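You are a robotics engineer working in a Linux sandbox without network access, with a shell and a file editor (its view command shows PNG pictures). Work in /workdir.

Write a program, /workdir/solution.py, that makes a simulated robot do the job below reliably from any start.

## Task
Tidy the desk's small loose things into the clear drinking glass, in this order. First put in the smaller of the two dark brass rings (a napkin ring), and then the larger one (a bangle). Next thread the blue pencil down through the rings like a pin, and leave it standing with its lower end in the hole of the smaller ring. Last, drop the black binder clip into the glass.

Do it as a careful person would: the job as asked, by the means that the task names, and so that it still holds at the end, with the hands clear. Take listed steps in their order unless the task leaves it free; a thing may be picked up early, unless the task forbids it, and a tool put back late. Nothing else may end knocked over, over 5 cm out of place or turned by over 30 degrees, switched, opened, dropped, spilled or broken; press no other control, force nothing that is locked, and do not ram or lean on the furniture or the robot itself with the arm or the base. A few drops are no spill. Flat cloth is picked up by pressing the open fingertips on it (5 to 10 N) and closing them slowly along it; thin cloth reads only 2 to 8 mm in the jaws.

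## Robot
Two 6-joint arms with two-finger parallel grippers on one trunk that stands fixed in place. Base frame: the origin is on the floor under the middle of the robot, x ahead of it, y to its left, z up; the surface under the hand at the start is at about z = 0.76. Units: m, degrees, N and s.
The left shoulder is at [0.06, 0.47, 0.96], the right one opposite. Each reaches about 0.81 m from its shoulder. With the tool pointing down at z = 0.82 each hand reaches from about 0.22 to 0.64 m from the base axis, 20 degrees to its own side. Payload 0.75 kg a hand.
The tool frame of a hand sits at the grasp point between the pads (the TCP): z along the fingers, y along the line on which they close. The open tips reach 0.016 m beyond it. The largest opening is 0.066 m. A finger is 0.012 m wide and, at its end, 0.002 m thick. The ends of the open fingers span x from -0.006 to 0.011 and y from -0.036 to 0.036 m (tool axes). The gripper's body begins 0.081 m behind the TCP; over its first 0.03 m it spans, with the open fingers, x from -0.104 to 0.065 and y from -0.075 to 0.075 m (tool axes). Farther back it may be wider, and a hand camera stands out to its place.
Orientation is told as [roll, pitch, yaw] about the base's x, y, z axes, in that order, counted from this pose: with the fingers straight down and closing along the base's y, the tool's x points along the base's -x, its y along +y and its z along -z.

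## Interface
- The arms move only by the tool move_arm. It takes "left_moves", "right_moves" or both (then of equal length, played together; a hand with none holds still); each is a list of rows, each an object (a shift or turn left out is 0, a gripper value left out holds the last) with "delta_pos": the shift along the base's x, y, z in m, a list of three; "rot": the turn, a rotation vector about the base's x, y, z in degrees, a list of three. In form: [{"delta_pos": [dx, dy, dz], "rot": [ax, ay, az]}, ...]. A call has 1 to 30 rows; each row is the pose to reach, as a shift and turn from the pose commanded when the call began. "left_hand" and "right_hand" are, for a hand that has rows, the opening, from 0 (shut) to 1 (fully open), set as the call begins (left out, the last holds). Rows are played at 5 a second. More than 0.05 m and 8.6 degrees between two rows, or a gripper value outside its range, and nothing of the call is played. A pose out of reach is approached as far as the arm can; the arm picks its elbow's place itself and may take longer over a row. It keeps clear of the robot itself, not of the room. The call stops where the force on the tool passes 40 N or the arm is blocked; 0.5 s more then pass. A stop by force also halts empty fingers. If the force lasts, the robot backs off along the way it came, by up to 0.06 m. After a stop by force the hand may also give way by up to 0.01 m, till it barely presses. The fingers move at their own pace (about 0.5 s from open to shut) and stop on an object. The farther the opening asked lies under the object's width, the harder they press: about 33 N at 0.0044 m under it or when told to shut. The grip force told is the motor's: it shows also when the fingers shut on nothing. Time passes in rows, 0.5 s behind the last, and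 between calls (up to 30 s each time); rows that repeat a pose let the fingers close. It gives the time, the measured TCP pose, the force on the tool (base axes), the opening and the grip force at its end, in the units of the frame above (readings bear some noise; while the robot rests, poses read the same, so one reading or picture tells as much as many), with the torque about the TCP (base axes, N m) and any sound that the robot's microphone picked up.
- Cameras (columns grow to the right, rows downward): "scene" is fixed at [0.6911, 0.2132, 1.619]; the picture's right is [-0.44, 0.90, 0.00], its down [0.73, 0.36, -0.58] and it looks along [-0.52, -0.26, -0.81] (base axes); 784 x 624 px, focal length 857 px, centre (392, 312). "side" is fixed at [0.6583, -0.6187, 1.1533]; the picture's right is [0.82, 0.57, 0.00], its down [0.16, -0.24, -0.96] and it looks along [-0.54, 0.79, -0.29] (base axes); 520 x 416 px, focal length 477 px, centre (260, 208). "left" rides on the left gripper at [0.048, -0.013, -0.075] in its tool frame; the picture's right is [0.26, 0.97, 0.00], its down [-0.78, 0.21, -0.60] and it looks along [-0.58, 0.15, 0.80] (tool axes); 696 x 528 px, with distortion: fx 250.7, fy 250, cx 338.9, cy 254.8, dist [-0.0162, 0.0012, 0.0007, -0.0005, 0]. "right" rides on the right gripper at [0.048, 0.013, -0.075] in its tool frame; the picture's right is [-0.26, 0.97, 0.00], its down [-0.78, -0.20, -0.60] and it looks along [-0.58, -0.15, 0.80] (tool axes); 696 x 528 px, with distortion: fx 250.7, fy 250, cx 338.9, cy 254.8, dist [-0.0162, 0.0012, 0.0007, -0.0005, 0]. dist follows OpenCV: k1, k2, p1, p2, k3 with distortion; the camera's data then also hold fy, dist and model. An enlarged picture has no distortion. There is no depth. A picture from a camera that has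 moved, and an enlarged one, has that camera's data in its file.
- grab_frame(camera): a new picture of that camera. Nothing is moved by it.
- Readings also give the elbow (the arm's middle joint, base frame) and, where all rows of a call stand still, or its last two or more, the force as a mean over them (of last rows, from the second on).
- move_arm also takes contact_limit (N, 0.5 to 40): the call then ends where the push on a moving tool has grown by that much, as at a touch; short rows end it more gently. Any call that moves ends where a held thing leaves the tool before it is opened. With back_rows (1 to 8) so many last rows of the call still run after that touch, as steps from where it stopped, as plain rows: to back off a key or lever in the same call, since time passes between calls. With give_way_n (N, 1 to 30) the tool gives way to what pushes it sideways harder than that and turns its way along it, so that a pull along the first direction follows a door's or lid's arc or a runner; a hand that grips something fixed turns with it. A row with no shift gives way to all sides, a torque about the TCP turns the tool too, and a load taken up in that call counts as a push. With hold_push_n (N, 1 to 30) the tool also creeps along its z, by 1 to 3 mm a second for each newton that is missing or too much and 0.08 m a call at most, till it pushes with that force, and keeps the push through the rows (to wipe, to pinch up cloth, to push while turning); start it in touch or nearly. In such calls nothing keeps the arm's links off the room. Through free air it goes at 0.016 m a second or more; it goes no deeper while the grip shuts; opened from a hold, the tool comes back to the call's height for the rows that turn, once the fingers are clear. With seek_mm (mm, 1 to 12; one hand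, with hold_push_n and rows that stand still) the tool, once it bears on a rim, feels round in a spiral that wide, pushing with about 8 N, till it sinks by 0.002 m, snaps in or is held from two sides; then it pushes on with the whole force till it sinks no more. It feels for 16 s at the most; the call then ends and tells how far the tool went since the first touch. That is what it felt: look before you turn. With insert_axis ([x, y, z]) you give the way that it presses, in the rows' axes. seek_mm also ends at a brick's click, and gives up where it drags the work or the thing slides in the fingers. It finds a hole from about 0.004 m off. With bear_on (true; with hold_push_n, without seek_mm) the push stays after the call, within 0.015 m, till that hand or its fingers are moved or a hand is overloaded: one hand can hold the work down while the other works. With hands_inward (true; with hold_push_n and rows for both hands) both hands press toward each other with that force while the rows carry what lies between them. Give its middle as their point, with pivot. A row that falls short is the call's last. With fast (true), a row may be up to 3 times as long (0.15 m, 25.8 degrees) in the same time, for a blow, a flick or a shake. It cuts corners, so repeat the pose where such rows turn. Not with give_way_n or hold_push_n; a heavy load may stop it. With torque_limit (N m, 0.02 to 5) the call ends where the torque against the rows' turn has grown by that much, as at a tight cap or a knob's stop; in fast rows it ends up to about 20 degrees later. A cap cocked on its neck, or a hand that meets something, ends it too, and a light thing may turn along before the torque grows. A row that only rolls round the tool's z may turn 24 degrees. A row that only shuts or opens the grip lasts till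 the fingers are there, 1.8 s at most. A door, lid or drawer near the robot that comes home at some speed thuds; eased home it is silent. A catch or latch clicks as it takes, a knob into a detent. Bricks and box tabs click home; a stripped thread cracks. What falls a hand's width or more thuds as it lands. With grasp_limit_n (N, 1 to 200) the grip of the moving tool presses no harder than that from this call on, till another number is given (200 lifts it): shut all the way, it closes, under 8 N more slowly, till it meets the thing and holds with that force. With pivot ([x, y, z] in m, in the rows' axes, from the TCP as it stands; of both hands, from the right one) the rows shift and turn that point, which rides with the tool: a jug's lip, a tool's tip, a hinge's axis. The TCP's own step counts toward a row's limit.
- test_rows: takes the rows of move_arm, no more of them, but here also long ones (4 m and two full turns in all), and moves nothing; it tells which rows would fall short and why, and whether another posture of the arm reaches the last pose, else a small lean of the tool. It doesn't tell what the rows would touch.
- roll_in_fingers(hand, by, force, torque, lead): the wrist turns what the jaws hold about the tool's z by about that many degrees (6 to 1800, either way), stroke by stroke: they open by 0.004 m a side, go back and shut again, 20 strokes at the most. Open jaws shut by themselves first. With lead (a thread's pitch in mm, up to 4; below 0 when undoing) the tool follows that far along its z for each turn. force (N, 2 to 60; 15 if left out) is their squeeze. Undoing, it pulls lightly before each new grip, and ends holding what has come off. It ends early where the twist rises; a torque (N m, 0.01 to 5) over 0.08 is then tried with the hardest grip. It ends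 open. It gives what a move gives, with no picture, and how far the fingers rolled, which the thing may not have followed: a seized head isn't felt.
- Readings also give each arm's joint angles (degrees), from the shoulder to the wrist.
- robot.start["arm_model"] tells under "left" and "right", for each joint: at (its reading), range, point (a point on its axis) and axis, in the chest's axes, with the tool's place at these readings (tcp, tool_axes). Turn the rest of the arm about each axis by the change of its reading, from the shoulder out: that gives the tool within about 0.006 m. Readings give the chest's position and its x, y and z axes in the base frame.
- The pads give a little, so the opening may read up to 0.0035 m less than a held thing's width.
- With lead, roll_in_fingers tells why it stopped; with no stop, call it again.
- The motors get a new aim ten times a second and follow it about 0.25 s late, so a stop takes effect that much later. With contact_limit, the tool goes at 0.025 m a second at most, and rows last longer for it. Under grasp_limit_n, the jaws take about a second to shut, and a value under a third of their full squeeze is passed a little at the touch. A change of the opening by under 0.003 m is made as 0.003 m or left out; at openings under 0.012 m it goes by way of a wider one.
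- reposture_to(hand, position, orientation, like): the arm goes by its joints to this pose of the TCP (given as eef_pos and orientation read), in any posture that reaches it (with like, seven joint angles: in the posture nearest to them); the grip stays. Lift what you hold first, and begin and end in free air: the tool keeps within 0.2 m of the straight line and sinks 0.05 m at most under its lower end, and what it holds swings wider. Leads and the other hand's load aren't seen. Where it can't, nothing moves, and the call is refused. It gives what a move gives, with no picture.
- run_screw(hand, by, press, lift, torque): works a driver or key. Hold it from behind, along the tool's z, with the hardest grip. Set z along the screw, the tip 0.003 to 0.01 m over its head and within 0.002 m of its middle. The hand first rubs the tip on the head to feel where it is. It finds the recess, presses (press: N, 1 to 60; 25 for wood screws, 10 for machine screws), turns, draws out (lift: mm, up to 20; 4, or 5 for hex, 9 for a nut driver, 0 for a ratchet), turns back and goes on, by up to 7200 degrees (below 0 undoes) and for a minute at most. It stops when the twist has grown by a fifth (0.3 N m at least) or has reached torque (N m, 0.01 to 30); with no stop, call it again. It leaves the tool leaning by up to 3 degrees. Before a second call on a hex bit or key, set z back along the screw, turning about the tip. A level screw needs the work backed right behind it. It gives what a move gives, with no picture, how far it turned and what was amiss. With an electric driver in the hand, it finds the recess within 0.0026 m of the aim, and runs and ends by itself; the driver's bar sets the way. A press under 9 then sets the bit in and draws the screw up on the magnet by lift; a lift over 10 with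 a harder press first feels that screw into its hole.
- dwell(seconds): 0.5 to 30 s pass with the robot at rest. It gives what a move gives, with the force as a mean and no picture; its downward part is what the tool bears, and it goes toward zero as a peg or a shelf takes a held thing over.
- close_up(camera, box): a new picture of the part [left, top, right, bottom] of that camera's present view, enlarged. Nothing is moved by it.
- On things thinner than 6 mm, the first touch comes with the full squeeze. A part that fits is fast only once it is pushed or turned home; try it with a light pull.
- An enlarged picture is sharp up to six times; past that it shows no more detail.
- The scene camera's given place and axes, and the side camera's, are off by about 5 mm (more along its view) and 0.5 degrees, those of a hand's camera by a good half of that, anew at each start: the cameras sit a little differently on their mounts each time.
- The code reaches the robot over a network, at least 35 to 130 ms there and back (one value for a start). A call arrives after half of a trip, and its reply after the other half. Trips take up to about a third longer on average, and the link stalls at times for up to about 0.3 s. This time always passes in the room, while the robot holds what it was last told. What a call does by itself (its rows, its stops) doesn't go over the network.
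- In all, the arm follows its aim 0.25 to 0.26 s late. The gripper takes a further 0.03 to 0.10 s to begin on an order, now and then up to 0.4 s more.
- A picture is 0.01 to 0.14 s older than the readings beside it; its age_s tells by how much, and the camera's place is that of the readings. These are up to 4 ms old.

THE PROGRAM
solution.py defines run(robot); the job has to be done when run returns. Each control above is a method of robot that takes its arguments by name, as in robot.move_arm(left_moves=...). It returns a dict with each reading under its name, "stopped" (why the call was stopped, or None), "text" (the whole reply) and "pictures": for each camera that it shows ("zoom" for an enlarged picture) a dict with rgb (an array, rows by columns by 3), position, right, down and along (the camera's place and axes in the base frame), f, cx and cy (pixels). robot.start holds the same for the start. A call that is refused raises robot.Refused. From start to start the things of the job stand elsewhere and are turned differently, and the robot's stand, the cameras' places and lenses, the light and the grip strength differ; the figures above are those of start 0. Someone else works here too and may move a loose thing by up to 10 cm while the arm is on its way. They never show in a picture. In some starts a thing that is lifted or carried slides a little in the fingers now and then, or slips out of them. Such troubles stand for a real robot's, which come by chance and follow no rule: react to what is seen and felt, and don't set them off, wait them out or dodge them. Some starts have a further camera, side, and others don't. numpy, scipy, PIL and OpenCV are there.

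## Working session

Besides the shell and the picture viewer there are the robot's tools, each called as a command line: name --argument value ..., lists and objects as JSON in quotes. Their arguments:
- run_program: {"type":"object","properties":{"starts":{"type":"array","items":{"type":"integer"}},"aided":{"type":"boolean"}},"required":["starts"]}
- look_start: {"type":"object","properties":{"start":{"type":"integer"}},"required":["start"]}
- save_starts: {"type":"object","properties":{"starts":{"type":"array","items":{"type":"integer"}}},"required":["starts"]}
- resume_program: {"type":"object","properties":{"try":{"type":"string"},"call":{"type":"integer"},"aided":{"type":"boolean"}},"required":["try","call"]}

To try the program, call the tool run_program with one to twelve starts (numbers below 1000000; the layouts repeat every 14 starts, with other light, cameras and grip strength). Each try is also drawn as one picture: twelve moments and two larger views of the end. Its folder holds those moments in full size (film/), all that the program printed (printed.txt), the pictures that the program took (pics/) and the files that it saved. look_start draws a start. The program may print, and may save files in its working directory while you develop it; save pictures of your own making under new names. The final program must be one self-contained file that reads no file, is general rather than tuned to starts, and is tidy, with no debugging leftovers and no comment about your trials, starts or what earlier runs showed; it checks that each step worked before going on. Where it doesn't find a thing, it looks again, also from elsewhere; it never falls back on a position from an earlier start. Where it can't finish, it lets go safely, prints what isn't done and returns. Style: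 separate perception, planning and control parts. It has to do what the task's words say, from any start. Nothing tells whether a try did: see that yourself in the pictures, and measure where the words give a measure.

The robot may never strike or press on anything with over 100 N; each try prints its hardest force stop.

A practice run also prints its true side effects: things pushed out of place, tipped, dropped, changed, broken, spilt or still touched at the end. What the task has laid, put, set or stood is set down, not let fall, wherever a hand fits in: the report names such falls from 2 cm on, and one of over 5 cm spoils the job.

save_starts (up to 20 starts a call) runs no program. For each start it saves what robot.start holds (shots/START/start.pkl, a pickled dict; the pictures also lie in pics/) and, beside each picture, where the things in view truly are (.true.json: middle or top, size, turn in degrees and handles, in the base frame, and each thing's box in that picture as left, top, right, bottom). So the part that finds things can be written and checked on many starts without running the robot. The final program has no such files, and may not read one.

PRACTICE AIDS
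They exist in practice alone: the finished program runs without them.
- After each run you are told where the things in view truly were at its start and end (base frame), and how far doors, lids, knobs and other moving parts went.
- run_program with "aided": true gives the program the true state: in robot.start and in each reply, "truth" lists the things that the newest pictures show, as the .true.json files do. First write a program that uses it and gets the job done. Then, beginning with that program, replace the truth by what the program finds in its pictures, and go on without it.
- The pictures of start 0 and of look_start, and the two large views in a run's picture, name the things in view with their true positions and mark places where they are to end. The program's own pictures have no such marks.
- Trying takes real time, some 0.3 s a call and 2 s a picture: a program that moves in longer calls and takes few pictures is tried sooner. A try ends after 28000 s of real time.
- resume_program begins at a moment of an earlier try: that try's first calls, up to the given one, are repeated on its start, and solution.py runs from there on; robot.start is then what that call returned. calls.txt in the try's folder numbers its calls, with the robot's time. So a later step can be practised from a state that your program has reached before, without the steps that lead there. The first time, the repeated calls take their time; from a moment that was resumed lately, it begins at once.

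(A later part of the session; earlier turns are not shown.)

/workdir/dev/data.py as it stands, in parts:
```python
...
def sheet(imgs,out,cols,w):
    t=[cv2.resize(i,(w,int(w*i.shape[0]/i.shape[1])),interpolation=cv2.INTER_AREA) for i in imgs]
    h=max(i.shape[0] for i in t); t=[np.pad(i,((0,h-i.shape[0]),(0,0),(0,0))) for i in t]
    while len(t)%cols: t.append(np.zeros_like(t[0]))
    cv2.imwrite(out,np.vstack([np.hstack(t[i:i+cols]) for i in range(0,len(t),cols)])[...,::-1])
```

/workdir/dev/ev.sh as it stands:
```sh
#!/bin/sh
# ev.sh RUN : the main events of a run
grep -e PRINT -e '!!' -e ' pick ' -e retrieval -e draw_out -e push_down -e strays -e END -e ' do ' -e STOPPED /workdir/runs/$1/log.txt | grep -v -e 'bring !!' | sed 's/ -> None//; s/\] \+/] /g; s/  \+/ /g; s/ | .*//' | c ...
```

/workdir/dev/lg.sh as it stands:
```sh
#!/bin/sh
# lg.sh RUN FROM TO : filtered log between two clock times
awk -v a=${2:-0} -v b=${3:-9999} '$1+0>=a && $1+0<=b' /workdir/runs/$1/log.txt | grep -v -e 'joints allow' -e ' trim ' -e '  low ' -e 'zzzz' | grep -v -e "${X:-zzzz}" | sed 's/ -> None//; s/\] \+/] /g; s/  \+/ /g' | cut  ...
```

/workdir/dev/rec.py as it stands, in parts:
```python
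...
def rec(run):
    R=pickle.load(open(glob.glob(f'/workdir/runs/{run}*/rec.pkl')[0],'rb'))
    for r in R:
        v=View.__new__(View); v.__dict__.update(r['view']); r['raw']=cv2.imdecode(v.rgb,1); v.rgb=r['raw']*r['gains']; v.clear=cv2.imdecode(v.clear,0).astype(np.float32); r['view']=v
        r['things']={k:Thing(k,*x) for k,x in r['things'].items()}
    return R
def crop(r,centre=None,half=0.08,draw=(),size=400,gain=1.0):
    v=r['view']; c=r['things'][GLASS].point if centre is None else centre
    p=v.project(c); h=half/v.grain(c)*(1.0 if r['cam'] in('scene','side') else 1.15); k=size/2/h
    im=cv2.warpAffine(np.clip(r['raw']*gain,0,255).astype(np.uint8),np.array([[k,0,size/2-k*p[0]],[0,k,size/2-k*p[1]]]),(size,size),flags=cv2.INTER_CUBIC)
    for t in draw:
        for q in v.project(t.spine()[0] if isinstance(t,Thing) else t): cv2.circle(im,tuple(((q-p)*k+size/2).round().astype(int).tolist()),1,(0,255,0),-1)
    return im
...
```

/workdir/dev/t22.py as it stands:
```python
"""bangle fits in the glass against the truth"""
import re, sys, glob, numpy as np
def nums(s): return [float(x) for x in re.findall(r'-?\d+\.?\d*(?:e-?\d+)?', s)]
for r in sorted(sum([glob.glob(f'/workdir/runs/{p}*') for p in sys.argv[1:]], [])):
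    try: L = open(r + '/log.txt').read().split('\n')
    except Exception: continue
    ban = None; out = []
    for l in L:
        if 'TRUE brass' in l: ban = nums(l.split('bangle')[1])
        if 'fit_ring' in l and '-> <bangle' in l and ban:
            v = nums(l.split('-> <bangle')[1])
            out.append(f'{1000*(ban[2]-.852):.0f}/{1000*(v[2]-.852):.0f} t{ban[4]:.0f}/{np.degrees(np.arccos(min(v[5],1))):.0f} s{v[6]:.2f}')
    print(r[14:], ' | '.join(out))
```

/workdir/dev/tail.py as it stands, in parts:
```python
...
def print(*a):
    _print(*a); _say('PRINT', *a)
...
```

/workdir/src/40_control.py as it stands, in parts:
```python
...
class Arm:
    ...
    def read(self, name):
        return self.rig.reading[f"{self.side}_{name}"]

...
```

run_program --starts '[51,52,53,54,55,56]' --aided true

```text
start 51: the program ran to its end; ended at 367 s after 227 calls; force stops 0; side effects: none; picture: runs/030_start51/film.png
truly, at the start (base frame, m): napkin ring middle [0.384, -0.01, 0.766], turned 152.0 degrees; tumbler middle [0.268, 0.086, 0.806], turned 3.0 degrees; brass bangle middle [0.329, -0.12, 0.766], turned -69.0 degrees; pencil middle [0.393, 0.192, 0.764], turned 176.0 degrees; binder clip middle [0.465, -0.085, 0.768], turned -78.0 degrees; lid middle [0.575, 0.13, 0.844], turned -90.0 degrees; lid middle [0.54, 0.07, 0.799], turned -90.0 degrees; usb stick middle [0.54, -0.1, 0.764], turned -20.0 degrees; balm jar middle [0.54, 0.07, 0.781], turned -90.0 degrees; vitamin bottle middle [0.575, 0.13, 0.804], turned -90.0 degrees; monitor middle [0.7, -0.115, 0.975], turned -88.0 degrees; letter middle [0.41, -0.345, 0.787], its own corners [[0.273, -0.268, 0.79], [0.301, -0.455, 0.77], [0.547, -0.422, 0.789], [0.518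, -0.235, 0.766]], 100% lying open; stapled manual middle [0.425, -0.31, 0.763], turned -82.0 degrees; lid middle [0.67, 0.19, 0.879], turned -90.0 degrees; ink bottle middle [0.67, 0.19, 0.821], turned -90.0 degrees; file folder middle [0.55, 0.402, 0.798], turned 58.0 degrees
truly, at the end (base frame, m): napkin ring middle [0.272, 0.084, 0.778], turned -8.0 degrees; tumbler middle [0.269, 0.087, 0.806], turned -2.0 degrees; brass bangle middle [0.269, 0.087, 0.834], turned -62.0 degrees; pencil middle [0.25, 0.097, 0.85], turned -36.0 degrees; binder clip middle [0.28, 0.086, 0.809], turned -122.0 degrees; letter middle [0.41, -0.345, 0.787], its own corners [[0.273, -0.268, 0.79], [0.301, -0.455, 0.77], [0.547, -0.422, 0.789], [0.518, -0.235, 0.766]], 100% lying open; keyboard middle [0.445, -0.425, 0.778], turned -52.0 degrees; keyboard enter key middle [0.485, -0.472, 0.786], slid to -0.0 (shut 0.0, open 0.003); stapled manual middle [0.425, -0.31, 0.763], turned -82.0 degrees; file folder middle [0.47, 0.45, 0.764], turned -30.0 degrees; legal pad middle [0.37, -0.58, 0.763], turned 10.0 degrees; file folder middle [0.51, 0.426, 0.781], turned 14.0 degrees; stapled report middle [0.5, 0.42, 0.773], turned -70.0 degrees; letter middle [0.55, 0.42, 0.803], its own corners [[0.374, 0.413, 0.803], [0.513, 0.248, 0.803], [0.726, 0.427, 0.803], [0.588, 0.592, 0.803]], 100% lying open; stapled report middle [0.54, 0.42, 0.79], turned -30.0 degrees; file folder middle [0.55, 0.402, 0.798], turned 58.0 degrees
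truly, parts that move: monitor power key slides from 0 (shut) to 3 (open) mm: -0 at the start, -0 to -0 on the way, -0 at the end; keyboard enter key slides from 0 (shut) to 3 (open) mm: -0 at the start, -0 to -0 on the way, -0 at the end; keyboard print key slides from 0 (shut) to 3 (open) mm: -0 at the start, -0 to -0 on the way, -0 at the end; keyboard sleep key slides from 0 (shut) to 3 (open) mm: -0 at the start, -0 to -0 on the way, -0 at the end; keyboard tray slides from 0 (shut) to 280 (open) mm: 0 at the start, 0 to 0 on the way, 0 at the end

start 52: the program ran to its end; ended at 413 s after 285 calls; force stops 0; side effects: none; picture: runs/030_start52/film.png
truly, at the start (base frame, m): napkin ring middle [0.27, 0.041, 0.766], turned 87.0 degrees; tumbler middle [0.428, 0.074, 0.806], turned -12.0 degrees; brass bangle middle [0.378, -0.142, 0.766], turned -175.0 degrees; pencil middle [0.352, 0.185, 0.764], turned -12.0 degrees; binder clip middle [0.454, -0.025, 0.768], turned -23.0 degrees; lid middle [0.575, 0.13, 0.844], turned -90.0 degrees; letter middle [0.41, -0.345, 0.787], its own corners [[0.273, -0.268, 0.79], [0.301, -0.455, 0.77], [0.547, -0.422, 0.789], [0.518, -0.235, 0.766]], 100% lying open; stapled manual middle [0.425, -0.31, 0.763], turned -82.0 degrees; usb stick middle [0.54, -0.1, 0.764], turned -20.0 degrees; monitor middle [0.7, -0.115, 0.975], turned -88.0 degrees; lid middle [0.54, 0.07, 0.799], turned -90.0 degrees; vitamin bottle middle [0.575, 0.13, 0.804], turned -90.0 degrees; lid middle [0.67, 0.19, 0.879], turned -90.0 degrees; balm jar middle [0.54, 0.07, 0.781], turned -90.0 degrees; file folder middle [0.55, 0.402, 0.798], turned 58.0 degrees; stapled report middle [0.5, 0.42, 0.773], turned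 -70.0 degrees
truly, at the end (base frame, m): napkin ring middle [0.421, 0.095, 0.778], turned 162.0 degrees; tumbler middle [0.419, 0.092, 0.806], turned -17.0 degrees; brass bangle middle [0.419, 0.094, 0.829], turned -147.0 degrees; pencil middle [0.392, 0.082, 0.846], turned 28.0 degrees; binder clip middle [0.419, 0.068, 0.799], turned -169.0 degrees; letter middle [0.41, -0.345, 0.787], its own corners [[0.273, -0.268, 0.79], [0.301, -0.455, 0.77], [0.547, -0.422, 0.789], [0.518, -0.235, 0.766]], 100% lying open; keyboard middle [0.445, -0.425, 0.778], turned -52.0 degrees; keyboard enter key middle [0.485, -0.472, 0.786], slid to -0.0 (shut 0.0, open 0.003); stapled manual middle [0.425, -0.31, 0.763], turned -82.0 degrees; legal pad middle [0.37, -0.58, 0.763], turned 10.0 degrees; file folder middle [0.47, 0.45, 0.764], turned -30.0 degrees; file folder middle [0.51, 0.426, 0.781], turned 14.0 degrees; stapled report middle [0.5, 0.42, 0.773], turned -70.0 degrees; letter middle [0.55, 0.42, 0.803], its own corners [[0.374, 0.413, 0.803], [0.513, 0.248, 0.803], [0.726, 0.427, 0.803], [0.588, 0.592, 0.803]], 100% lying open; stapled report middle [0.54, 0.42, 0.79], turned -30.0 degrees; file folder middle [0.55, 0.402, 0.798], turned 58.0 degrees
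truly, parts that move: monitor power key slides from 0 (shut) to 3 (open) mm: -0 at the start, -0 to -0 on the way, -0 at the end; keyboard enter key slides from 0 (shut) to 3 (open) mm: -0 at the start, -0 to -0 on the way, -0 at the end; keyboard print key slides from 0 (shut) to 3 (open) mm: -0 at the start, -0 to -0 on the way, -0 at the end

start 53: the program ran to its end; ended at 522 s after 340 calls; force stops 0; side effects: none; picture: runs/030_start53/film.png
truly, at the start (base frame, m): napkin ring middle [0.244, -0.046, 0.766], turned 95.0 degrees; tumbler middle [0.311, 0.097, 0.806], turned 107.0 degrees; brass bangle middle [0.439, -0.131, 0.766], turned 87.0 degrees; pencil middle [0.326, 0.197, 0.764], turned 21.0 degrees; binder clip middle [0.469, -0.027, 0.768], turned -43.0 degrees; letter middle [0.41, -0.345, 0.787], its own corners [[0.273, -0.268, 0.79], [0.301, -0.455, 0.77], [0.547, -0.422, 0.789], [0.518, -0.235, 0.766]], 100% lying open; stapled manual middle [0.425, -0.31, 0.763], turned -82.0 degrees; lid middle [0.575, 0.13, 0.844], turned -90.0 degrees; usb stick middle [0.54, -0.1, 0.764], turned -20.0 degrees; monitor middle [0.7, -0.115, 0.975], turned -88.0 degrees; lid middle [0.54, 0.07, 0.799], turned -90.0 degrees; vitamin bottle middle [0.575, 0.13, 0.804], turned -90.0 degrees; balm jar middle [0.54, 0.07, 0.781], turned -90.0 degrees; keyboard middle [0.445, -0.425, 0.778], turned -52.0 degrees; lid middle [0.67, 0.19, 0.879], turned -90.0 degrees; monitor power key middle [0.661, -0.342, 0.863], slid to -0.0 (shut 0.0, open 0.003)
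truly, at the end (base frame, m): napkin ring middle [0.311, 0.096, 0.778], turned 130.0 degrees; tumbler middle [0.311, 0.097, 0.806], turned 106.0 degrees; brass bangle middle [0.312, 0.098, 0.831], turned 106.0 degrees; pencil middle [0.291, 0.114, 0.849], turned -51.0 degrees; binder clip middle [0.305, 0.089, 0.837], turned 120.0 degrees; letter middle [0.41, -0.345, 0.787], its own corners [[0.273, -0.268, 0.79], [0.301, -0.455, 0.77], [0.547, -0.422, 0.789], [0.518, -0.235, 0.766]], 100% lying open; keyboard middle [0.445, -0.425, 0.778], turned -52.0 degrees; keyboard enter key middle [0.485, -0.472, 0.786], slid to -0.0 (shut 0.0, open 0.003); stapled manual middle [0.425, -0.31, 0.763], turned -82.0 degrees; file folder middle [0.47, 0.45, 0.764], turned -30.0 degrees; legal pad middle [0.37, -0.58, 0.763], turned 10.0 degrees; file folder middle [0.51, 0.426, 0.781], turned 14.0 degrees; stapled report middle [0.5, 0.42, 0.773], turned -70.0 degrees; letter middle [0.55, 0.42, 0.803], its own corners [[0.374, 0.413, 0.803], [0.513, 0.248, 0.803], [0.726, 0.427, 0.803], [0.588, 0.592, 0.803]], 100% lying open; stapled report middle [0.54, 0.42, 0.79], turned -30.0 degrees; file folder middle [0.55, 0.402, 0.798], turned 58.0 degrees
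truly, parts that move: monitor power key slides from 0 (shut) to 3 (open) mm: -0 at the start, -0 to -0 on the way, -0 at the end; keyboard enter key slides from 0 (shut) to 3 (open) mm: -0 at the start, -0 to -0 on the way, -0 at the end; keyboard print key slides from 0 (shut) to 3 (open) mm: -0 at the start, -0 to -0 on the way, -0 at the end

start 54: the program ran to its end; ended at 371 s after 246 calls; force stops 0; side effects: none; picture: runs/030_start54/film.png
truly, at the start (base frame, m): napkin ring middle [0.303, -0.093, 0.766], turned 61.0 degrees; tumbler middle [0.33, 0.1, 0.806], turned -90.0 degrees; brass bangle middle [0.435, -0.122, 0.766], turned -7.0 degrees; pencil middle [0.25, 0.35, 0.764], turned 85.0 degrees; binder clip middle [0.438, 0.054, 0.768], turned -98.0 degrees; usb stick middle [0.54, -0.1, 0.764], turned -20.0 degrees; monitor middle [0.7, -0.115, 0.975], turned -88.0 degrees; lid middle [0.54, 0.07, 0.799], turned -90.0 degrees; balm jar middle [0.54, 0.07, 0.781], turned -90.0 degrees; stapled manual middle [0.425, -0.31, 0.763], turned -82.0 degrees; letter middle [0.41, -0.345, 0.787], its own corners [[0.273, -0.268, 0.79], [0.301, -0.455, 0.77], [0.547, -0.422, 0.789], [0.518, -0.235, 0.766]], 100% lying open; lid middle [0.575, 0.13, 0.844], turned -90.0 degrees; vitamin bottle middle [0.575, 0.13, 0.804], turned -90.0 degrees; glasses case middle [0.65, 0.07, 0.78], turned -80.0 degrees; keyboard middle [0.445, -0.425, 0.778], turned -52.0 degrees; monitor power key middle [0.661, -0.342, 0.863], slid to -0.0 (shut 0.0, open 0.003)
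truly, at the end (base frame, m): napkin ring middle [0.333, 0.099, 0.778], turned -158.0 degrees; tumbler middle [0.331, 0.1, 0.806], turned -89.0 degrees; brass bangle middle [0.331, 0.1, 0.834], turned 40.0 degrees; pencil middle [0.306, 0.098, 0.849], turned -9.0 degrees; binder clip middle [0.33, 0.098, 0.829], turned 11.0 degrees; letter middle [0.41, -0.345, 0.787], its own corners [[0.273, -0.268, 0.79], [0.301, -0.455, 0.77], [0.547, -0.422, 0.789], [0.518, -0.235, 0.766]], 100% lying open; keyboard middle [0.445, -0.425, 0.778], turned -52.0 degrees; keyboard enter key middle [0.485, -0.472, 0.786], slid to -0.0 (shut 0.0, open 0.003); file folder middle [0.47, 0.45, 0.764], turned -30.0 degrees; stapled manual middle [0.425, -0.31, 0.763], turned -82.0 degrees; legal pad middle [0.37, -0.58, 0.763], turned 10.0 degrees; file folder middle [0.51, 0.426, 0.781], turned 14.0 degrees; stapled report middle [0.5, 0.42, 0.773], turned -70.0 degrees; letter middle [0.55, 0.42, 0.803], its own corners [[0.374, 0.413, 0.803], [0.513, 0.248, 0.803], [0.726, 0.427, 0.803], [0.588, 0.592, 0.803]], 100% lying open; stapled report middle [0.54, 0.42, 0.79], turned -30.0 degrees; file folder middle [0.55, 0.402, 0.798], turned 58.0 degrees
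truly, parts that move: monitor power key slides from 0 (shut) to 3 (open) mm: -0 at the start, -0 to -0 on the way, -0 at the end; keyboard enter key slides from 0 (shut) to 3 (open) mm: -0 at the start, -0 to -0 on the way, -0 at the end; keyboard print key slides from 0 (shut) to 3 (open) mm: -0 at the start, -0 to -0 on the way, -0 at the end; keyboard sleep key slides from 0 (shut) to 3 (open) mm: -0 at the start, -0 to -0 on the way, -0 at the end

start 55: the program ran to its end; ended at 447 s after 297 calls; force stops 0; side effects: none; picture: runs/030_start55/film.png
truly, at the start (base frame, m): napkin ring middle [0.39, -0.152, 0.766], turned 102.0 degrees; tumbler middle [0.36, 0.026, 0.806], turned 104.0 degrees; brass bangle middle [0.508, -0.069, 0.766], turned -155.0 degrees; pencil middle [0.338, 0.182, 0.764], turned -89.0 degrees; binder clip middle [0.558, 0.039, 0.768], turned -68.0 degrees; lid middle [0.64, 0.07, 0.799], turned -90.0 degrees; lid middle [0.675, 0.13, 0.844], turned -90.0 degrees; balm jar middle [0.64, 0.07, 0.781], turned -90.0 degrees; vitamin bottle middle [0.675, 0.13, 0.804], turned -90.0 degrees; keyboard tray middle [0.512, 0.007, 0.663], slid to 0.0 (shut 0.0, open 0.28); letter middle [0.51, -0.345, 0.787], its own corners [[0.373, -0.268, 0.79], [0.401, -0.455, 0.77], [0.647, -0.422, 0.789], [0.618, -0.235, 0.766]], 100% lying open; stapled manual middle [0.525, -0.31, 0.763], turned -82.0 degrees; usb stick middle [0.64, -0.1, 0.764], turned -20.0 degrees
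truly, at the end (base frame, m): napkin ring middle [0.358, 0.024, 0.778], turned 122.0 degrees; tumbler middle [0.359, 0.026, 0.806], turned 104.0 degrees; brass bangle middle [0.359, 0.026, 0.834], turned 147.0 degrees; pencil middle [0.353, 0.045, 0.855], turned -71.0 degrees; binder clip middle [0.353, 0.02, 0.809], turned -166.0 degrees; letter middle [0.51, -0.345, 0.787], its own corners [[0.373, -0.268, 0.79], [0.401, -0.455, 0.77], [0.647, -0.422, 0.789], [0.618, -0.235, 0.766]], 100% lying open; keyboard middle [0.545, -0.425, 0.778], turned -52.0 degrees; legal pad middle [0.47, -0.58, 0.763], turned 10.0 degrees; stapled manual middle [0.525, -0.31, 0.763], turned -82.0 degrees; keyboard enter key middle [0.585, -0.472, 0.786], slid to -0.0 (shut 0.0, open 0.003); file folder middle [0.57, 0.45, 0.764], turned -30.0 degrees; stapled report middle [0.6, 0.42, 0.773], turned -70.0 degrees; file folder middle [0.61, 0.426, 0.781], turned 14.0 degrees; letter middle [0.65, 0.42, 0.803], its own corners [[0.474, 0.413, 0.803], [0.613, 0.247, 0.803], [0.826, 0.427, 0.803], [0.688, 0.592, 0.803]], 100% lying open; stapled report middle [0.64, 0.42, 0.79], turned -30.0 degrees; file folder middle [0.65, 0.402, 0.798], turned 58.0 degrees
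truly, parts that move: keyboard tray slides from 0 (shut) to 280 (open) mm: 0 at the start, 0 to 0 on the way, 0 at the end; keyboard enter key slides from 0 (shut) to 3 (open) mm: -0 at the start, -0 to -0 on the way, -0 at the end; monitor power key slides from 0 (shut) to 3 (open) mm: -0 at the start, -0 to -0 on the way, -0 at the end; keyboard print key slides from 0 (shut) to 3 (open) mm: -0 at the start, -0 to -0 on the way, -0 at the end

start 56: the program ran to its end; ended at 372 s after 228 calls; force stops 0; side effects: none; picture: runs/030_start56/film.png
truly, at the start (base frame, m): napkin ring middle [0.239, -0.02, 0.766], turned 6.0 degrees; tumbler middle [0.391, 0.005, 0.806], turned 66.0 degrees; brass bangle middle [0.275, -0.122, 0.766], turned 121.0 degrees; pencil middle [0.239, 0.182, 0.764], turned 73.0 degrees; binder clip middle [0.484, -0.068, 0.768], turned 14.0 degrees; lid middle [0.575, 0.03, 0.844], turned -90.0 degrees; monitor middle [0.7, -0.215, 0.975], turned -88.0 degrees; lid middle [0.54, -0.03, 0.799], turned -90.0 degrees; vitamin bottle middle [0.575, 0.03, 0.804], turned -90.0 degrees; usb stick middle [0.54, -0.2, 0.764], turned -20.0 degrees; balm jar middle [0.54, -0.03, 0.781], turned -90.0 degrees; letter middle [0.41, -0.445, 0.787], its own corners [[0.273, -0.368, 0.79], [0.301, -0.555, 0.77], [0.547, -0.522, 0.789], [0.518, -0.335, 0.766]], 100% lying open; stapled manual middle [0.425, -0.41, 0.763], turned -82.0 degrees; lid middle [0.67, 0.09, 0.879], turned -90.0 degrees; stapled report middle [0.5, 0.32, 0.773], turned -70.0 degrees; file folder middle [0.55, 0.302, 0.798], turned 58.0 degrees
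truly, at the end (base frame, m): napkin ring middle [0.389, 0.007, 0.778], turned -94.0 degrees; tumbler middle [0.392, 0.006, 0.806], turned 59.0 degrees; brass bangle middle [0.392, 0.006, 0.833], turned -20.0 degrees; pencil middle [0.389, -0.023, 0.847], turned 86.0 degrees; binder clip middle [0.386, 0.017, 0.796], turned 18.0 degrees; letter middle [0.41, -0.445, 0.787], its own corners [[0.273, -0.368, 0.79], [0.301, -0.555, 0.77], [0.547, -0.522, 0.789], [0.518, -0.335, 0.766]], 100% lying open; stapled manual middle [0.425, -0.41, 0.763], turned -82.0 degrees; keyboard middle [0.445, -0.525, 0.778], turned -52.0 degrees; file folder middle [0.47, 0.35, 0.764], turned -30.0 degrees; file folder middle [0.51, 0.326, 0.781], turned 14.0 degrees; stapled report middle [0.5, 0.32, 0.773], turned -70.0 degrees; keyboard enter key middle [0.486, -0.572, 0.786], slid to -0.0 (shut 0.0, open 0.003); letter middle [0.55, 0.32, 0.803], its own corners [[0.374, 0.313, 0.803], [0.512, 0.148, 0.803], [0.726, 0.327, 0.803], [0.587, 0.492, 0.803]], 100% lying open; stapled report middle [0.54, 0.32, 0.79], turned -30.0 degrees; file folder middle [0.55, 0.302, 0.798], turned 58.0 degrees; keyboard print key middle [0.551, -0.563, 0.786], slid to -0.0 (shut 0.0, open 0.003)
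truly, parts that move: keyboard enter key slides from 0 (shut) to 3 (open) mm: -0 at the start, -0 to -0 on the way, -0 at the end; keyboard print key slides from 0 (shut) to 3 (open) mm: -0 at the start, -0 to -0 on the way, -0 at the end; computer backup key slides from 0 (shut) to 3 (open) mm: -0 at the start, -0 to -0 on the way, -0 at the end; computer eject key slides from 0 (shut) to 3 (open) mm: -0 at the start, -0 to -0 on the way, -0 at the end; disc tray slides from 0 (shut) to 140 (open) mm: 0 at the start, 0 to 0 on the way, 0 at the end; monitor power key slides from 0 (shut) to 3 (open) mm: -0 at the start, -0 to -0 on the way, -0 at the end
the pencil has moved
```

```bash
cd /workdir; for s in 51 52 53 54 55 56; do echo "=== $s"; sh dev/ev.sh 030_start$s; done; python dev/t22.py 030; python dev/t23.py 030 2>&1 | tail -12
```

```text
=== 51
 47.0 pick [napkin ring] -> Pick(right G(napkin p0 r90 b0.019 l0) yaw 320 c2.6 relay None) 
 111.3 do [napkin ring] 
 118.7 pick [bangle] -> Pick(right G(bangle p0 r90 b0.029 l0) yaw 190 c0.2 relay None) 
 172.0 do [bangle] 
 180.1 pick [pencil] -> Pick(left G(pencil p10 r0 b0.12 l0) yaw 176 c2.1 relay None) 
 271.2 pencil_strays [] -> False 
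 271.2 pencil_strays [] -> False 
 271.2 do [pencil] 
 280.4 pick [binder clip] -> Pick(right G(binder p-10 r180 b0.001 l0) yaw -160 c4.9 relay None) 
 357.1 do [binder clip] 
 366.6 pencil_strays [] -> False 
 366.6 END [<glass [0.2711 0.082 0.851 ] [0. 0. 1.] s0.62> <napkin [0.2731 0.082 0.776 ] [-0.05 0.02 1. ] s0.53> <bangle [0.2711 0
=== 52
 45.9 pick [napkin ring] -> Pick(left G(napkin p0 r-90 b0.019 l0) yaw 190 c1.6 relay None) 
 96.9 do [napkin ring] 
 103.9 pick [bangle] -> Pick(right G(bangle p-20 r90 b0.029 l0) yaw 130 c0.7 relay None) 
 190.0 push_down [bangle] 
 226.9 push_down [bangle] 
 230.2 do [bangle] 
 237.6 pick [pencil] -> Pick(left G(pencil p0 r180 b0.14 l0) yaw -192 c1.7 relay None) 
 319.7 pencil_strays [] -> False 
 319.7 pencil_strays [] -> False 
 319.7 do [pencil] 
 328.8 pick [binder clip] -> Pick(right G(binder p-10 r180 b0.001 l0) yaw -114 c8.3 relay None) 
 403.1 do [binder clip] 
 413.0 pencil_strays [] -> False 
 413.0 END [<glass [0.417 0.0912 0.851 ] [0. 0. 1.] s0.64> <napkin [0.419 0.0924 0.7768] [-0.03 0.01 1. ] s0.53> <bangle [0.4162 0
=== 53
 46.6 pick [napkin ring] -> Pick(left G(napkin p0 r-90 b0.019 l0) yaw 260 c2.4 relay None) 
 95.8 do [napkin ring] 
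 104.2 pick [bangle] -> Pick(right G(bangle p0 r90 b0.029 l0) yaw 120 c0.3 relay None) 
 157.7 do [bangle] 
 165.9 pick [pencil] -> Pick(left G(pencil p20 r180 b0.035 l0) yaw -159 c10.5 relay Pose([ 0.2922 -0.08 0.7791] yaw 0 p 20 cinf)) 
 227.6 pick [pencil] -> Pick(right G(pencil p10 r0 b0.12 l0) yaw 180 c1.1 relay None) 
 319.3 pencil_strays [] -> False 
 319.3 pencil_strays [] -> False 
 319.3 do [pencil] 
 329.3 pick [binder clip] -> Pick(right G(binder p20 r0 b0.001 l0) yaw 50 c10.2 relay None) 
 449.1 push_down [binder clip] 
 500.8 push_down [binder clip] 
 513.0 do [binder clip] 
 522.3 pencil_strays [] -> False 
 522.3 END [<glass [0.3121 0.1004 0.851 ] [0. 0. 1.] s0.60> <napkin [0.3109 0.1004 0.776 ] [-0.05 0.14 0.99] s0.50> <bangle [0.312
=== 54
 45.6 pick [napkin ring] -> Pick(left G(napkin p-10 r90 b0.019 l0) yaw 150 c4.0 relay None) 
 106.0 do [napkin ring] 
 111.8 pick [bangle] -> Pick(right G(bangle p-10 r90 b0.029 l0) yaw 130 c0.3 relay None) 
 164.9 do [bangle] 
 173.3 pick [pencil] -> Pick(left G(pencil p-10 r180 b0.14 l0) yaw -96 c3.4 relay None) 
 252.8 pencil_strays [] -> False 
 252.8 pencil_strays [] -> False 
 252.8 do [pencil] 
 262.6 pick [binder clip] -> Pick(left G(binder p10 r180 b0.001 l0) yaw -186 c17.9 relay None) 
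 363.0 do [binder clip] 
 370.6 pencil_strays [] -> False 
 370.6 END [<glass [0.3446 0.0966 0.851 ] [0. 0. 1.] s0.72> <napkin [0.3458 0.0974 0.7788] [-0.02 0.04 1. ] s0.56> <bangle [0.345 
=== 55
 45.4 pick [napkin ring] -> Pick(right G(napkin p0 r90 b0.019 l0) yaw 150 c3.1 relay None) 
 96.3 do [napkin ring] 
 104.4 pick [bangle] -> Pick(right G(bangle p10 r-90 b0.029 l0) yaw 100 c0.3 relay None) 
 191.8 push_down [bangle] 
 201.3 do [bangle] 
 210.3 pick [pencil] -> Pick(left G(pencil p0 r0 b0.14 l0) yaw -89 c4.2 relay None) 
 298.1 pencil_strays [] -> False 
 298.1 pencil_strays [] -> False 
 298.1 do [pencil] 
 308.2 pick [binder clip] -> Pick(right G(binder p30 r0 b0.001 l11) yaw 25 c20.8 relay Pose([ 0.5315 -0.0834 0.7836] yaw 0 p 30 ci
 366.0 pick [binder clip] -> Pick(right G(binder p-20 r180 b0.001 l0) yaw -180 c3.9 relay None) 
 439.6 do [binder clip] 
 446.5 pencil_strays [] -> False 
 446.5 END [<glass [0.3533 0.0244 0.851 ] [0. 0. 1.] s0.77> <napkin [0.3521 0.0236 0.7756] [0.04 0.02 1. ] s0.57> <bangle [0.3533 
=== 56
 47.0 pick [napkin ring] -> Pick(left G(napkin p0 r90 b0.019 l0) yaw 170 c2.2 relay None) 
 108.7 do [napkin ring] 
 115.4 pick [bangle] -> Pick(right G(bangle p10 r-90 b0.029 l0) yaw 170 c0.2 relay None) 
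 175.7 do [bangle] 
 184.9 pick [pencil] -> Pick(left G(pencil p-10 r180 b0.1 l0) yaw -106 c5.2 relay None) 
 198.6 take !! Trouble the pencil has moved 
 198.6 PRINT the pencil has moved
 204.8 pick [pencil] -> Pick(right G(pencil p10 r0 b0.12 l0) yaw 73 c4.3 relay None) 
 285.9 pencil_strays [] -> False 
 285.9 pencil_strays [] -> False 
 285.9 do [pencil] 
 293.5 pick [binder clip] -> Pick(right G(binder p-20 r180 b0.001 l0) yaw -72 c11.7 relay None) 
 364.8 do [binder clip] 
 372.4 pencil_strays [] -> False 
 372.4 END [<glass [0.3898 0.0118 0.851 ] [0. 0. 1.] s0.73> <napkin [0.3858 0.0118 0.7788] [-0.02 0.01 1. ] s0.59> <bangle [0.3898
030_start51 -18/-18 t26/26 s0.53 | -18/-18 t26/26 s0.53 | -18/-17 t26/26 s0.47 | -18/-17 t26/24 s0.46
030_start52 -4/-4 t34/33 s0.42 | -23/-13 t66/54 s0.33 | -23/-14 t67/57 s0.36 | -23/-15 t67/56 s0.38 | -23/-15 t67/57 s0.41 | -23/-27 t67/65 s0.44
030_start53 -17/-15 t36/32 s0.57 | -17/-16 t36/37 s0.59 | -17/-17 t36/37 s0.64 | -18/-17 t36/37 s0.59 | -20/-21 t35/40 s0.55 | -21/-23 t34/40 s0.56
030_start54 -18/-16 t35/37 s0.42 | -18/-17 t35/39 s0.52 | -18/-15 t35/39 s0.41 | -18/-18 t35/39 s0.56
030_start55 -17/-17 t39/39 s0.56 | -18/-18 t27/28 s0.57 | -18/-17 t27/26 s0.52 | -18/-18 t27/27 s0.51 | -18/-16 t27/27 s0.52
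030_start56 -17/-16 t33/32 s0.50 | -17/-16 t33/37 s0.58 | -19/-17 t33/37 s0.58 | -19/-18 t33/37 s0.58
030_start51 11/9 s1.10 (13) | 12/10 s1.05 (13)
030_start52 11/10 s1.02 (14) | 12/10 s1.47 (14)
030_start53 9/10 s0.77 (8) | 10/10 s0.78 (9) | 10/11 s0.86 (10) | 10/11 s0.89 (10)
030_start54 11/12 s0.46 (12) | 11/11 s1.12 (12)
030_start55 12/10 s1.25 (13) | 3/2 s1.11 (2)
030_start56 12/10 s1.32 (12) | 11/10 s1.16 (11)
```

```bash
cd /workdir; cat src/50_job.py
```

```text
# ======================================================================================
# The job
# ======================================================================================


class Job:
    """Puts the things into the glass one by one, and looks how each has come to lie before going on."""

    ORDER = (RING, BANGLE, PENCIL, CLIP)
    LOOKOUTS = ((0.31, 0.2, 1.04), (0.47, 0.2, 1.04), (0.36, 0.32, 1.04), (0.4, 0.12, 1.02))
    TRIES, MENDS = 10, 2

    def __init__(self, robot):
        self.rig = Rig(robot)
        self.eyes = Eyes(self.rig)
        self.room = self.survey()
        self.watch, self.planner = Watch(self.eyes, self.room), Planner(self.rig, self.room, self.eyes)
        self.hands = Hands(self.rig, self.room, self.watch, self.planner)

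    def survey(self):
        """Look at the desk from above with all cameras, till every thing is found."""
        shots = list(self.eyes.first)
        for count, place in enumerate(self.LOOKOUTS):
            for arm in self.rig.arms.values():
                arm.follow(in_rows(arm.kin, np.linspace(arm.q, arm.kin.joints(arm.on_own_side(place), TOOL_DOWN), 40)))
            shots += [self.eyes.shoot(camera) for camera in self.eyes.gains]
            things = self.eyes.calibrate(shots) if count else {}
            if len(things) == len(SURE):
                break
        if GLASS not in things:
            raise Trouble("the glass was not found")
        return Room([self.eyes.corrected(shot) for shot in shots], things)

    def inspect(self, kind, by_far_hand=False):
        """Look into the glass for a thing, and at what it may have shifted there."""
        glass = self.room.things[GLASS].point
        first, second = sorted(self.rig.arms.values(), key=lambda arm: norm(arm.pos - glass), reverse=by_far_hand)
        try:
            if by_far_hand:
                self.hands.park()
            views = next(self.hands.surround(first, 0.12))
        except Trouble:
            self.hands.park()
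            views = next(self.hands.surround(second, 0.12))
        for other in {kind} | self.room.inside - {RING}:
            self.watch.in_glass(views, other)
        self.planner.review()

    def locate(self, kind):
        """Find a thing on the desk or in the glass, from more and more places; tells whether it was found.

        One that has left the desk is sought in the glass first, but for the clip, which is hard to make out there.
        """
        if kind not in self.room.things and kind != CLIP:
            self.inspect(kind)
        if kind not in self.room.inside:
            self.hands.park()
            self.watch.glance()
        if kind not in self.room.things:
            self.inspect(kind)
        for place in self.LOOKOUTS:
            for arm in self.rig.arms.values():
                if kind not in self.room.things:
                    self.hands.park()
                    self.hands.travel(arm, arm.on_own_side(place), TOOL_DOWN, FULL_GAP)
                    self.watch.glance(arm.side)
        return kind in self.room.things

    def bring(self, kind):
        """Take a thing into the glass, or to a place on the desk from which it can be taken there."""
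        self.hands.park()
        self.planner.review()
        pick = self.planner.pick(kind)
        if not np.isfinite(pick.cost):
            raise Trouble(f"the {kind} can't be reached")
        self.planner.failed.append(pick)
        self.hands.take(pick)
        if pick.relay:
            self.hands.set_down(pick.relay)
        else:
            self.deliver(self.hands.thread if kind == PENCIL else self.hands.put_in)
        self.planner.failed.pop()

    def deliver(self, action):
        """Bring what is held into the glass; if that fails with the thing still in hand, look again and try anew."""
        try:
            action()
        except Trouble as trouble:
            self.hands.check_hold()
            if not self.hands.held:
                raise
            print(f"{trouble}; trying again")
            self.hands.park()
            self.hands.glance()
            self.planner.review()
            action()

    def pencil_strays(self):
        """Whether the pencil is clearly seen to stand beside the napkin ring."""
        pencil, ring = self.room.things[PENCIL], self.room.things[RING]
        crossing = pencil.point + pencil.way * (ring.point - pencil.point)[2] / pencil.way[2]
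        return pencil.score > 0.7 and norm(crossing - ring.point) > RADIUS[RING] + 0.003

    def needs_mending(self, kind):
        """Whether a thing in the glass has to be handled again; a stray pencil is first looked at from elsewhere.

        The bangle and the clip may catch in the mouth, and the bangle may stand too steeply for the rest to pass.
        """
        if kind == PENCIL:
            if self.pencil_strays():
                self.inspect(RING, by_far_hand=True)
            return self.pencil_strays()
        thing = self.room.things[kind]
        steep = kind == BANGLE and angle_between(thing.way, UP) >= BANGLE_TOO_STEEP
        return steep or kind != RING and thing.point[2] > RIM_Z - 0.012

    def mend(self, kind):
        if kind == PENCIL:
            self.hands.draw_out()
            self.deliver(self.hands.thread)
        else:
            self.hands.push_down(kind)
            self.inspect(kind)

    def do(self, kind):
        mends = 0
        for _ in range(self.TRIES):
            try:
                self.hands.empty()
                if not self.locate(kind):
                    break
                if kind not in self.room.inside:
                    self.bring(kind)
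                elif mends < self.MENDS and self.needs_mending(kind):
                    mends += 1
                    self.mend(kind)
                else:
                    break
            except Trouble as trouble:
                print(trouble)
        if kind not in self.room.inside:
            raise Trouble(f"the {kind} could not be {'brought in' if kind in self.room.things else 'found'}")

    def fault(self, kind):
        """What is wrong with the way a thing lies; or None."""
        if kind not in self.room.inside:
            return f"the {kind} is not in the glass"
        if kind == PENCIL:
            return "the pencil's end is not in the napkin ring" if self.pencil_strays() else None
        if self.room.things[kind].point[2] > self.room.things[GLASS].point[2]:
            return f"the {kind} lies on the mouth of the glass"
        return None

    def finish(self):
        """Leave the hands empty and clear of everything."""
        for _ in range(3):
            try:
                self.hands.empty()
                self.hands.park()
                return
            except Trouble as trouble:
                print(trouble)


def run(robot):
    try:
        job = Job(robot)
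    except Trouble as trouble:
        print(f"Nothing is done: {trouble}")
        return
    try:
        for kind in job.ORDER:
            job.do(kind)
    except Exception as trouble:
        print(f"Given up: {trouble}")
    finally:
        job.finish()
    for fault in filter(None, map(job.fault, job.ORDER)):
        print(f"Not done: {fault}")
```

View /workdir/runs/030_start52/film.png

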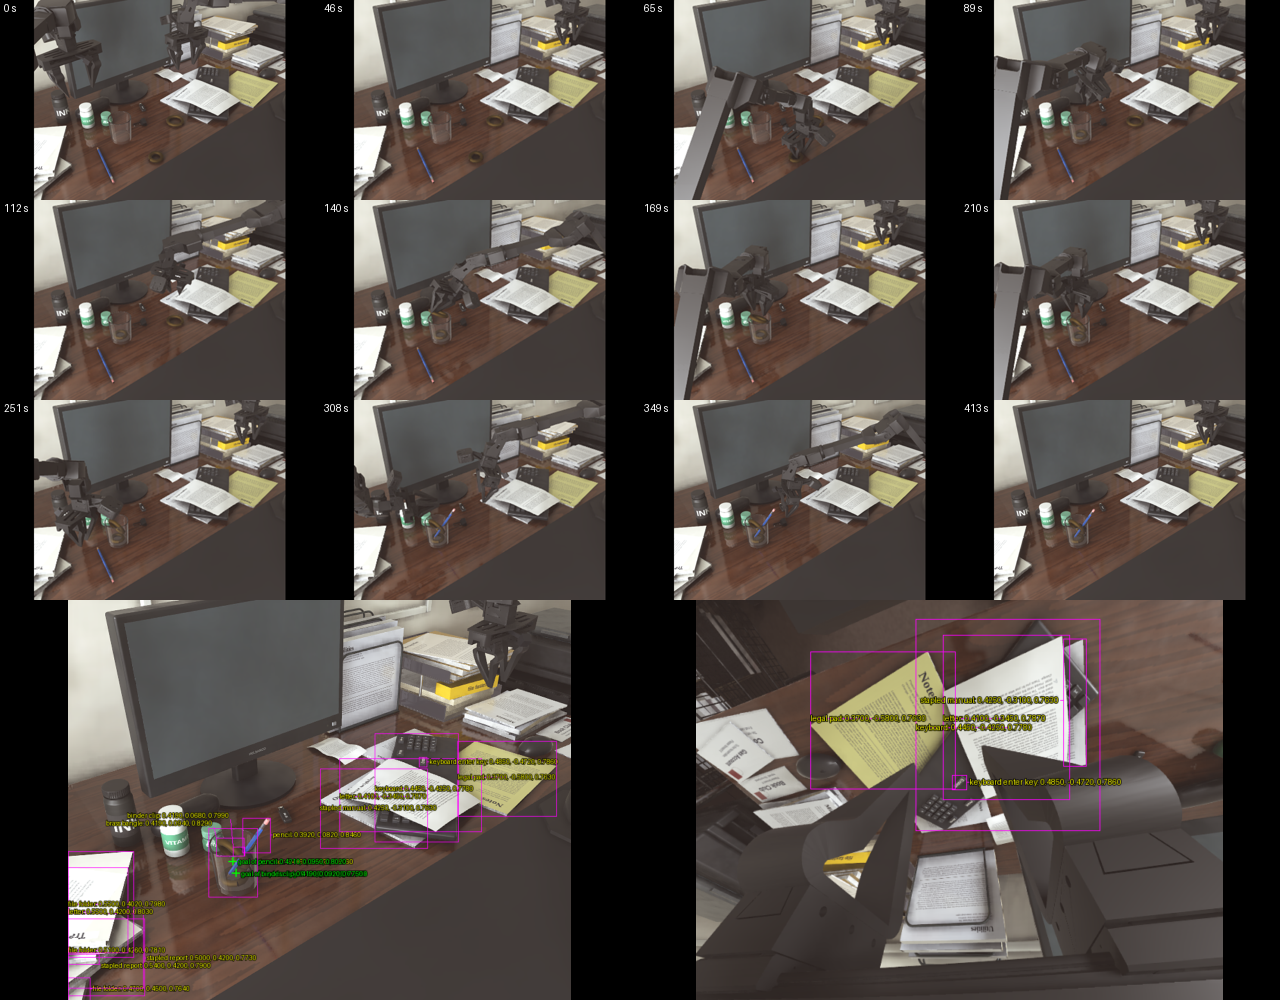

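```bash
cd /workdir; ls runs/030_start52 runs/030_start52/film; ls runs/030_start52/pics | tail -12; cat dev/t22.py; cat dev/rec.py
```

```text
runs/030_start52:
calls.txt
film
film.png
log.txt
pics
printed.txt
rec.pkl
solution.py

runs/030_start52/film:
00_0s.png
01_46s.png
02_65s.png
03_89s.png
04_112s.png
05_140s.png
06_169s.png
07_210s.png
08_251s.png
09_308s.png
10_349s.png
11_413s.png
292_right.json
292_right.png
294_right.json
294_right.png
299_right.json
299_right.png
310_scene.json
310_scene.png
313_zoom.json
313_zoom.png
314_zoom.json
314_zoom.png
"""bangle fits in the glass against the truth"""
import re, sys, glob, numpy as np
def nums(s): return [float(x) for x in re.findall(r'-?\d+\.?\d*(?:e-?\d+)?', s)]
for r in sorted(sum([glob.glob(f'/workdir/runs/{p}*') for p in sys.argv[1:]], [])):
    try: L = open(r + '/log.txt').read().split('\n')
    except Exception: continue
    ban = None; out = []
    for l in L:
        if 'TRUE brass' in l: ban = nums(l.split('bangle')[1])
        if 'fit_ring' in l and '-> <bangle' in l and ban:
            v = nums(l.split('-> <bangle')[1])
            out.append(f'{1000*(ban[2]-.852):.0f}/{1000*(v[2]-.852):.0f} t{ban[4]:.0f}/{np.degrees(np.arccos(min(v[5],1))):.0f} s{v[6]:.2f}')
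    print(r[14:], ' | '.join(out))
exec(open('/workdir/dev/env.py').read())
def rec(run):
    R=pickle.load(open(glob.glob(f'/workdir/runs/{run}*/rec.pkl')[0],'rb'))
    for r in R:
        v=View.__new__(View); v.__dict__.update(r['view']); r['raw']=cv2.imdecode(v.rgb,1); v.rgb=r['raw']*r['gains']; v.clear=cv2.imdecode(v.clear,0).astype(np.float32); r['view']=v
        r['things']={k:Thing(k,*x) for k,x in r['things'].items()}
    return R
def crop(r,centre=None,half=0.08,draw=(),size=400,gain=1.0):
    v=r['view']; c=r['things'][GLASS].point if centre is None else centre
    p=v.project(c); h=half/v.grain(c)*(1.0 if r['cam'] in('scene','side') else 1.15); k=size/2/h
    im=cv2.warpAffine(np.clip(r['raw']*gain,0,255).astype(np.uint8),np.array([[k,0,size/2-k*p[0]],[0,k,size/2-k*p[1]]]),(size,size),flags=cv2.INTER_CUBIC)
    for t in draw:
        for q in v.project(t.spine()[0] if isinstance(t,Thing) else t): cv2.circle(im,tuple(((q-p)*k+size/2).round().astype(int).tolist()),1,(0,255,0),-1)
    return im
if __name__=='__main__':
    R=rec(sys.argv[1]); ims=[]
    for i in map(int,sys.argv[2:]):
        r=R[i]; im=r['raw'].copy() if r['cam']!='scene' else crop(r,half=0.12,size=528); im=np.clip(im*1.4,0,255).astype(np.uint8); cv2.putText(im,f"{i} {r['cam']}",(5,22),0,0.8,(255,255,0),2); ims.append(im)
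    sheet(ims,'/workdir/v/a.png',min(len(ims),3),520)
```

```bash
cd /workdir; python - <<'E'
exec(open('/workdir/dev/rec.py').read().split("if __name__")[0])
R=rec('030_start52')
print([(i,r['cam']) for i,r in enumerate(R)][-30:])
ims=[crop(r,half=0.075,size=420,gain=1.6) for r in R[-6:]]
sheet(ims,'/workdir/v/a.png',3,420)
E
X='TRUE brass|push|feel|fit_ring|steer|threading|thread' W=190 sh dev/lg.sh 030_start52 104 330 | head -70
```

```text
[(24, 'left'), (25, 'left'), (26, 'scene'), (27, 'left'), (28, 'scene'), (29, 'left'), (30, 'left'), (31, 'scene'), (32, 'scene'), (33, 'right'), (34, 'scene'), (35, 'right'), (36, 'scene'), (37, 'right'), (38, 'scene'), (39, 'right'), (40, 'scene'), (41, 'right'), (42, 'scene'), (43, 'right'), (44, 'scene'), (45, 'right'), (46, 'right'), (47, 'scene'), (48, 'right'), (49, 'right'), (50, 'right'), (51, 'scene'), (52, 'scene'), (53, 'left')]
 113.2 travel [right [ 0.37 -0.0922 0.8807] yaw 130 p -20 0.0360] | [ 0.3693 -0.0929 0.8816] gap 0.0360 F [-10. -17. 0.]
 113.2 pic 10 right call 60
 113.2 thing [right bangle] -> <bangle [ 0.38 -0.1512 0.7673] [0. 0. 1.] s0.80> 
 114.7 pic 11 right call 62
 114.7 thing [right bangle] -> <bangle [ 0.3806 -0.1525 0.7684] [0. 0. 1.] s0.81> 
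 114.7 pic 12 scene call 63
 114.7 glass_moved [] -> False 
 123.2 feel [] -> True | [ 0.3978 -0.1279 0.7794] gap 0.0367 F [3. 8. 0.]
 126.6 grip [0.0000] | [ 0.3993 -0.1284 0.7825] gap 0.0122 F [-3. -4. 0.]
 127.8 take [Pick(right G(bangle p-20 r90 b0.029 l0) yaw 130 c0.7 relay None)] | [ 0.3991 -0.129 0.8102] gap 0.0122 F [-2. -3. -8.]
 127.8 release [right G(bangle p-20 r90 b0.029 l0)] -> Pose([0.4199 0.0881 0.8676] yaw 190 p -24 c0.2) 
 133.4 travel [right [0.3791 0.0032 0.9382] yaw 190 p -24 None] | [0.3786 0.0004 0.9399] gap 0.0122 F [2. 4. 6.]
 133.4 TRUE brass bangle [0.384, -0.008, 0.915] -121.0 34
 133.4 pic 13 right call 81
 133.4 glass [right <bangle [ 0.3885 -0.0159 0.9144] [ 0.08 -0.55 0.83] s0.00> 0.0000] -> <glass [0.433 0.0703 0.8428] [0. 0. 1.] s0.75> 
 134.5 TRUE brass bangle [0.397, 0.016, 0.895] -121.0 33
 134.5 pic 14 right call 83
 134.5 glass [right <bangle [0.4011 0.0072 0.8948] [ 0.1 -0.54 0.83] s0.00> 0.0000] -> <glass [0.4317 0.0655 0.8513] [0. 0. 1.] s0.76> 
 138.3 TRUE brass bangle [0.428, 0.073, 0.89] -120.0 33
 138.3 pic 15 right call 88
 138.3 glass [right <bangle [0.4328 0.0647 0.8895] [ 0.12 -0.54 0.83] s0.00> 0.0023] -> <glass [0.4332 0.0675 0.8545] [0. 0. 1.] s0.50> 
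 138.3 hover [right functools.partial(<bound method _wrap.<locals>.w of <<run_pa] -> Pose([0.4234 0.0838 0.8731] yaw 190 p -24 c0.2) | [0.4234 0.0812 0.9151] gap 0.0122 F [-4. -6. 1.]
 144.1 grip [0.0360] | [0.4235 0.0836 0.8716] gap 0.0360 F [ -6. -10. -2.]
 147.2 put_in [] 
 147.2 bring [bangle] 
 147.2 viewpoint [right 0.1200 []] -> Pose([0.4195 0.0144 0.9499] yaw 60 p 34 c0.1) 
 153.6 travel [right [0.4195 0.0144 0.9499] yaw 60 p 34 0.0660] | [0.4208 0.013 0.9502] gap 0.0660 F [-13. -17. -3.]
 153.6 TRUE brass bangle [0.428, 0.076, 0.848] -120.0 34
 153.6 pic 16 scene call 98
 153.6 align 0.56 shift [-4.6 3.4 -2.4] tilt [ 0.3 0.3 -0. ] grain 0.38
 153.6 pic 17 right call 99
 153.6 align 0.46 shift [-1.5 0.1 -1.6] tilt [-0.5 0.8 0. ] grain 0.50
 153.6 fit_ring [<bangle [0.4332 0.0675 0.851 ] [0. 0. 1.] s0.00> [[0] [0] arr(11,)] arr(17,)] -> <bangle [0.4332 0.0703 0.8478] [ 0.06 -0.54 0.84] s0.42> 
 153.6 pencil_line [] -> <pencil [0.4352 0.0687 0.7768] [-0. -0.03 -1. ] s0.01> 
 153.6 inspect [bangle] 
 161.3 travel [right [ 0.3 -0.42 1.06] yaw 0 p 0] | [ 0.3005 -0.42 1.0622] gap 0.0660 F [11. 4. 4.]
 161.3 pushing [left bangle] -> Pose([0.4329 0.0689 0.8501] yaw 100 p 4 c4.1) 
 161.3 pushing [right bangle] -> Pose([0.4358 0.0664 0.8499] yaw 360 p -0 cinf) 
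 161.3 pushing [left bangle] -> Pose([0.4329 0.0689 0.8501] yaw 100 p 4 c4.1) 
 166.8 travel [left [0.4302 0.0808 0.9722] yaw 100 p 4 0.0480] | [0.431 0.0818 0.972 ] gap 0.0476 F [-19. 23. -8.]
 166.8 pic 18 left call 104
 166.8 glass [left None 0.0000] -> <glass [0.4263 0.072 0.8473] [0. 0. 1.] s0.58> 
 168.1 pic 19 left call 106
 168.1 glass [left None 0.0000] -> <glass [0.4281 0.0743 0.8504] [0. 0. 1.] s0.65> 
 171.7 pic 20 left call 111
 171.7 glass [left None 0.0014] -> <glass [0.4293 0.0749 0.85 ] [0. 0. 1.] s0.50> 
 171.7 hover [left functools.partial(<bound method _wrap.<locals>.w of <<run_pa 0.0480] -> Pose([0.429 0.0762 0.8511] yaw 100 p 4 c4.1) | [0.4277 0.0763 0.8916] gap 0.0476 F [-10. 9. -2.]
 186.6 feel [arr(4, 3)] -> False | [0.4287 0.0753 0.8542] gap 0.0473 F [ 15. -21. 6.]
 190.0 push_down [bangle] 
 190.0 viewpoint [left 0.1200 []] -> Pose([0.373 0.0081 0.9243] yaw 60 p -14 c0.5) 
 193.4 travel [left [0.373 0.0081 0.9243] yaw 60 p -14 0.0660] | [0.373 0.0089 0.9232] gap 0.0656 F [ 2. -2. 4.]
 193.4 TRUE napkin ring [0.425, 0.085, 0.778] 164.0 0
 193.4 TRUE tumbler [0.423, 0.084, 0.806] -15.0 0
 193.4 TRUE brass bangle [0.422, 0.085, 0.829] -144.0 66
 193.4 pic 21 scene call 136
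 193.4 align 0.56 shift [-6.9 6.4 -1.5] tilt [ 0.3 -0. 0. ] grain 0.38
 193.4 pic 22 left call 137
 193.4 align 0.49 shift [-6.5 6.3 -2.1] tilt [-0.5 -0.8 0. ] grain 0.56
 193.4 fit_ring [<bangle [0.4293 0.0749 0.851 ] [0. 0. 1.] s0.00> [[0] [0] arr(11,)] arr(17,)] -> <bangle [0.4325 0.0757 0.8386] [ 0.06 -0.81 0.59] s0.33> 
 193.4 pencil_line [] -> <pencil [0.4313 0.0761 0.7768] [-0. -0.03 -1. ] s0.01> 
 193.4 inspect [bangle] 
 200.7 travel [left [0.3 0.42 1.06] yaw 0 p 0] | [0.3 0.421 1.0622] gap 0.0656 F [10. -4. 4.]
 200.7 pushing [left bangle] -> Pose([0.429 0.0762 0.8501] yaw 100 p 4 c2.9) 
 200.7 pushing [right bangle] -> Pose([0.4319 0.0738 0.8499] yaw 360 p -0 cinf) 
 200.7 pushing [left bangle] -> Pose([0.429 0.0762 0.8501] yaw 100 p 4 c2.9) 
 206.2 travel [left [0.4263 0.0882 0.9722] yaw 100 p 4 0.0480] | [0.4271 0.0885 0.9714] gap 0.0476 F [-18. 21. -8.]
 206.2 pic 23 left call 142
 206.2 glass [left None 0.0000] -> <glass [0.4207 0.0823 0.8481] [0. 0. 1.] s0.61> 
 207.5 pic 24 left call 144
 207.5 glass [left None 0.0000] -> <glass [0.4223 0.0838 0.8486] [0. 0. 1.] s0.70> 
```

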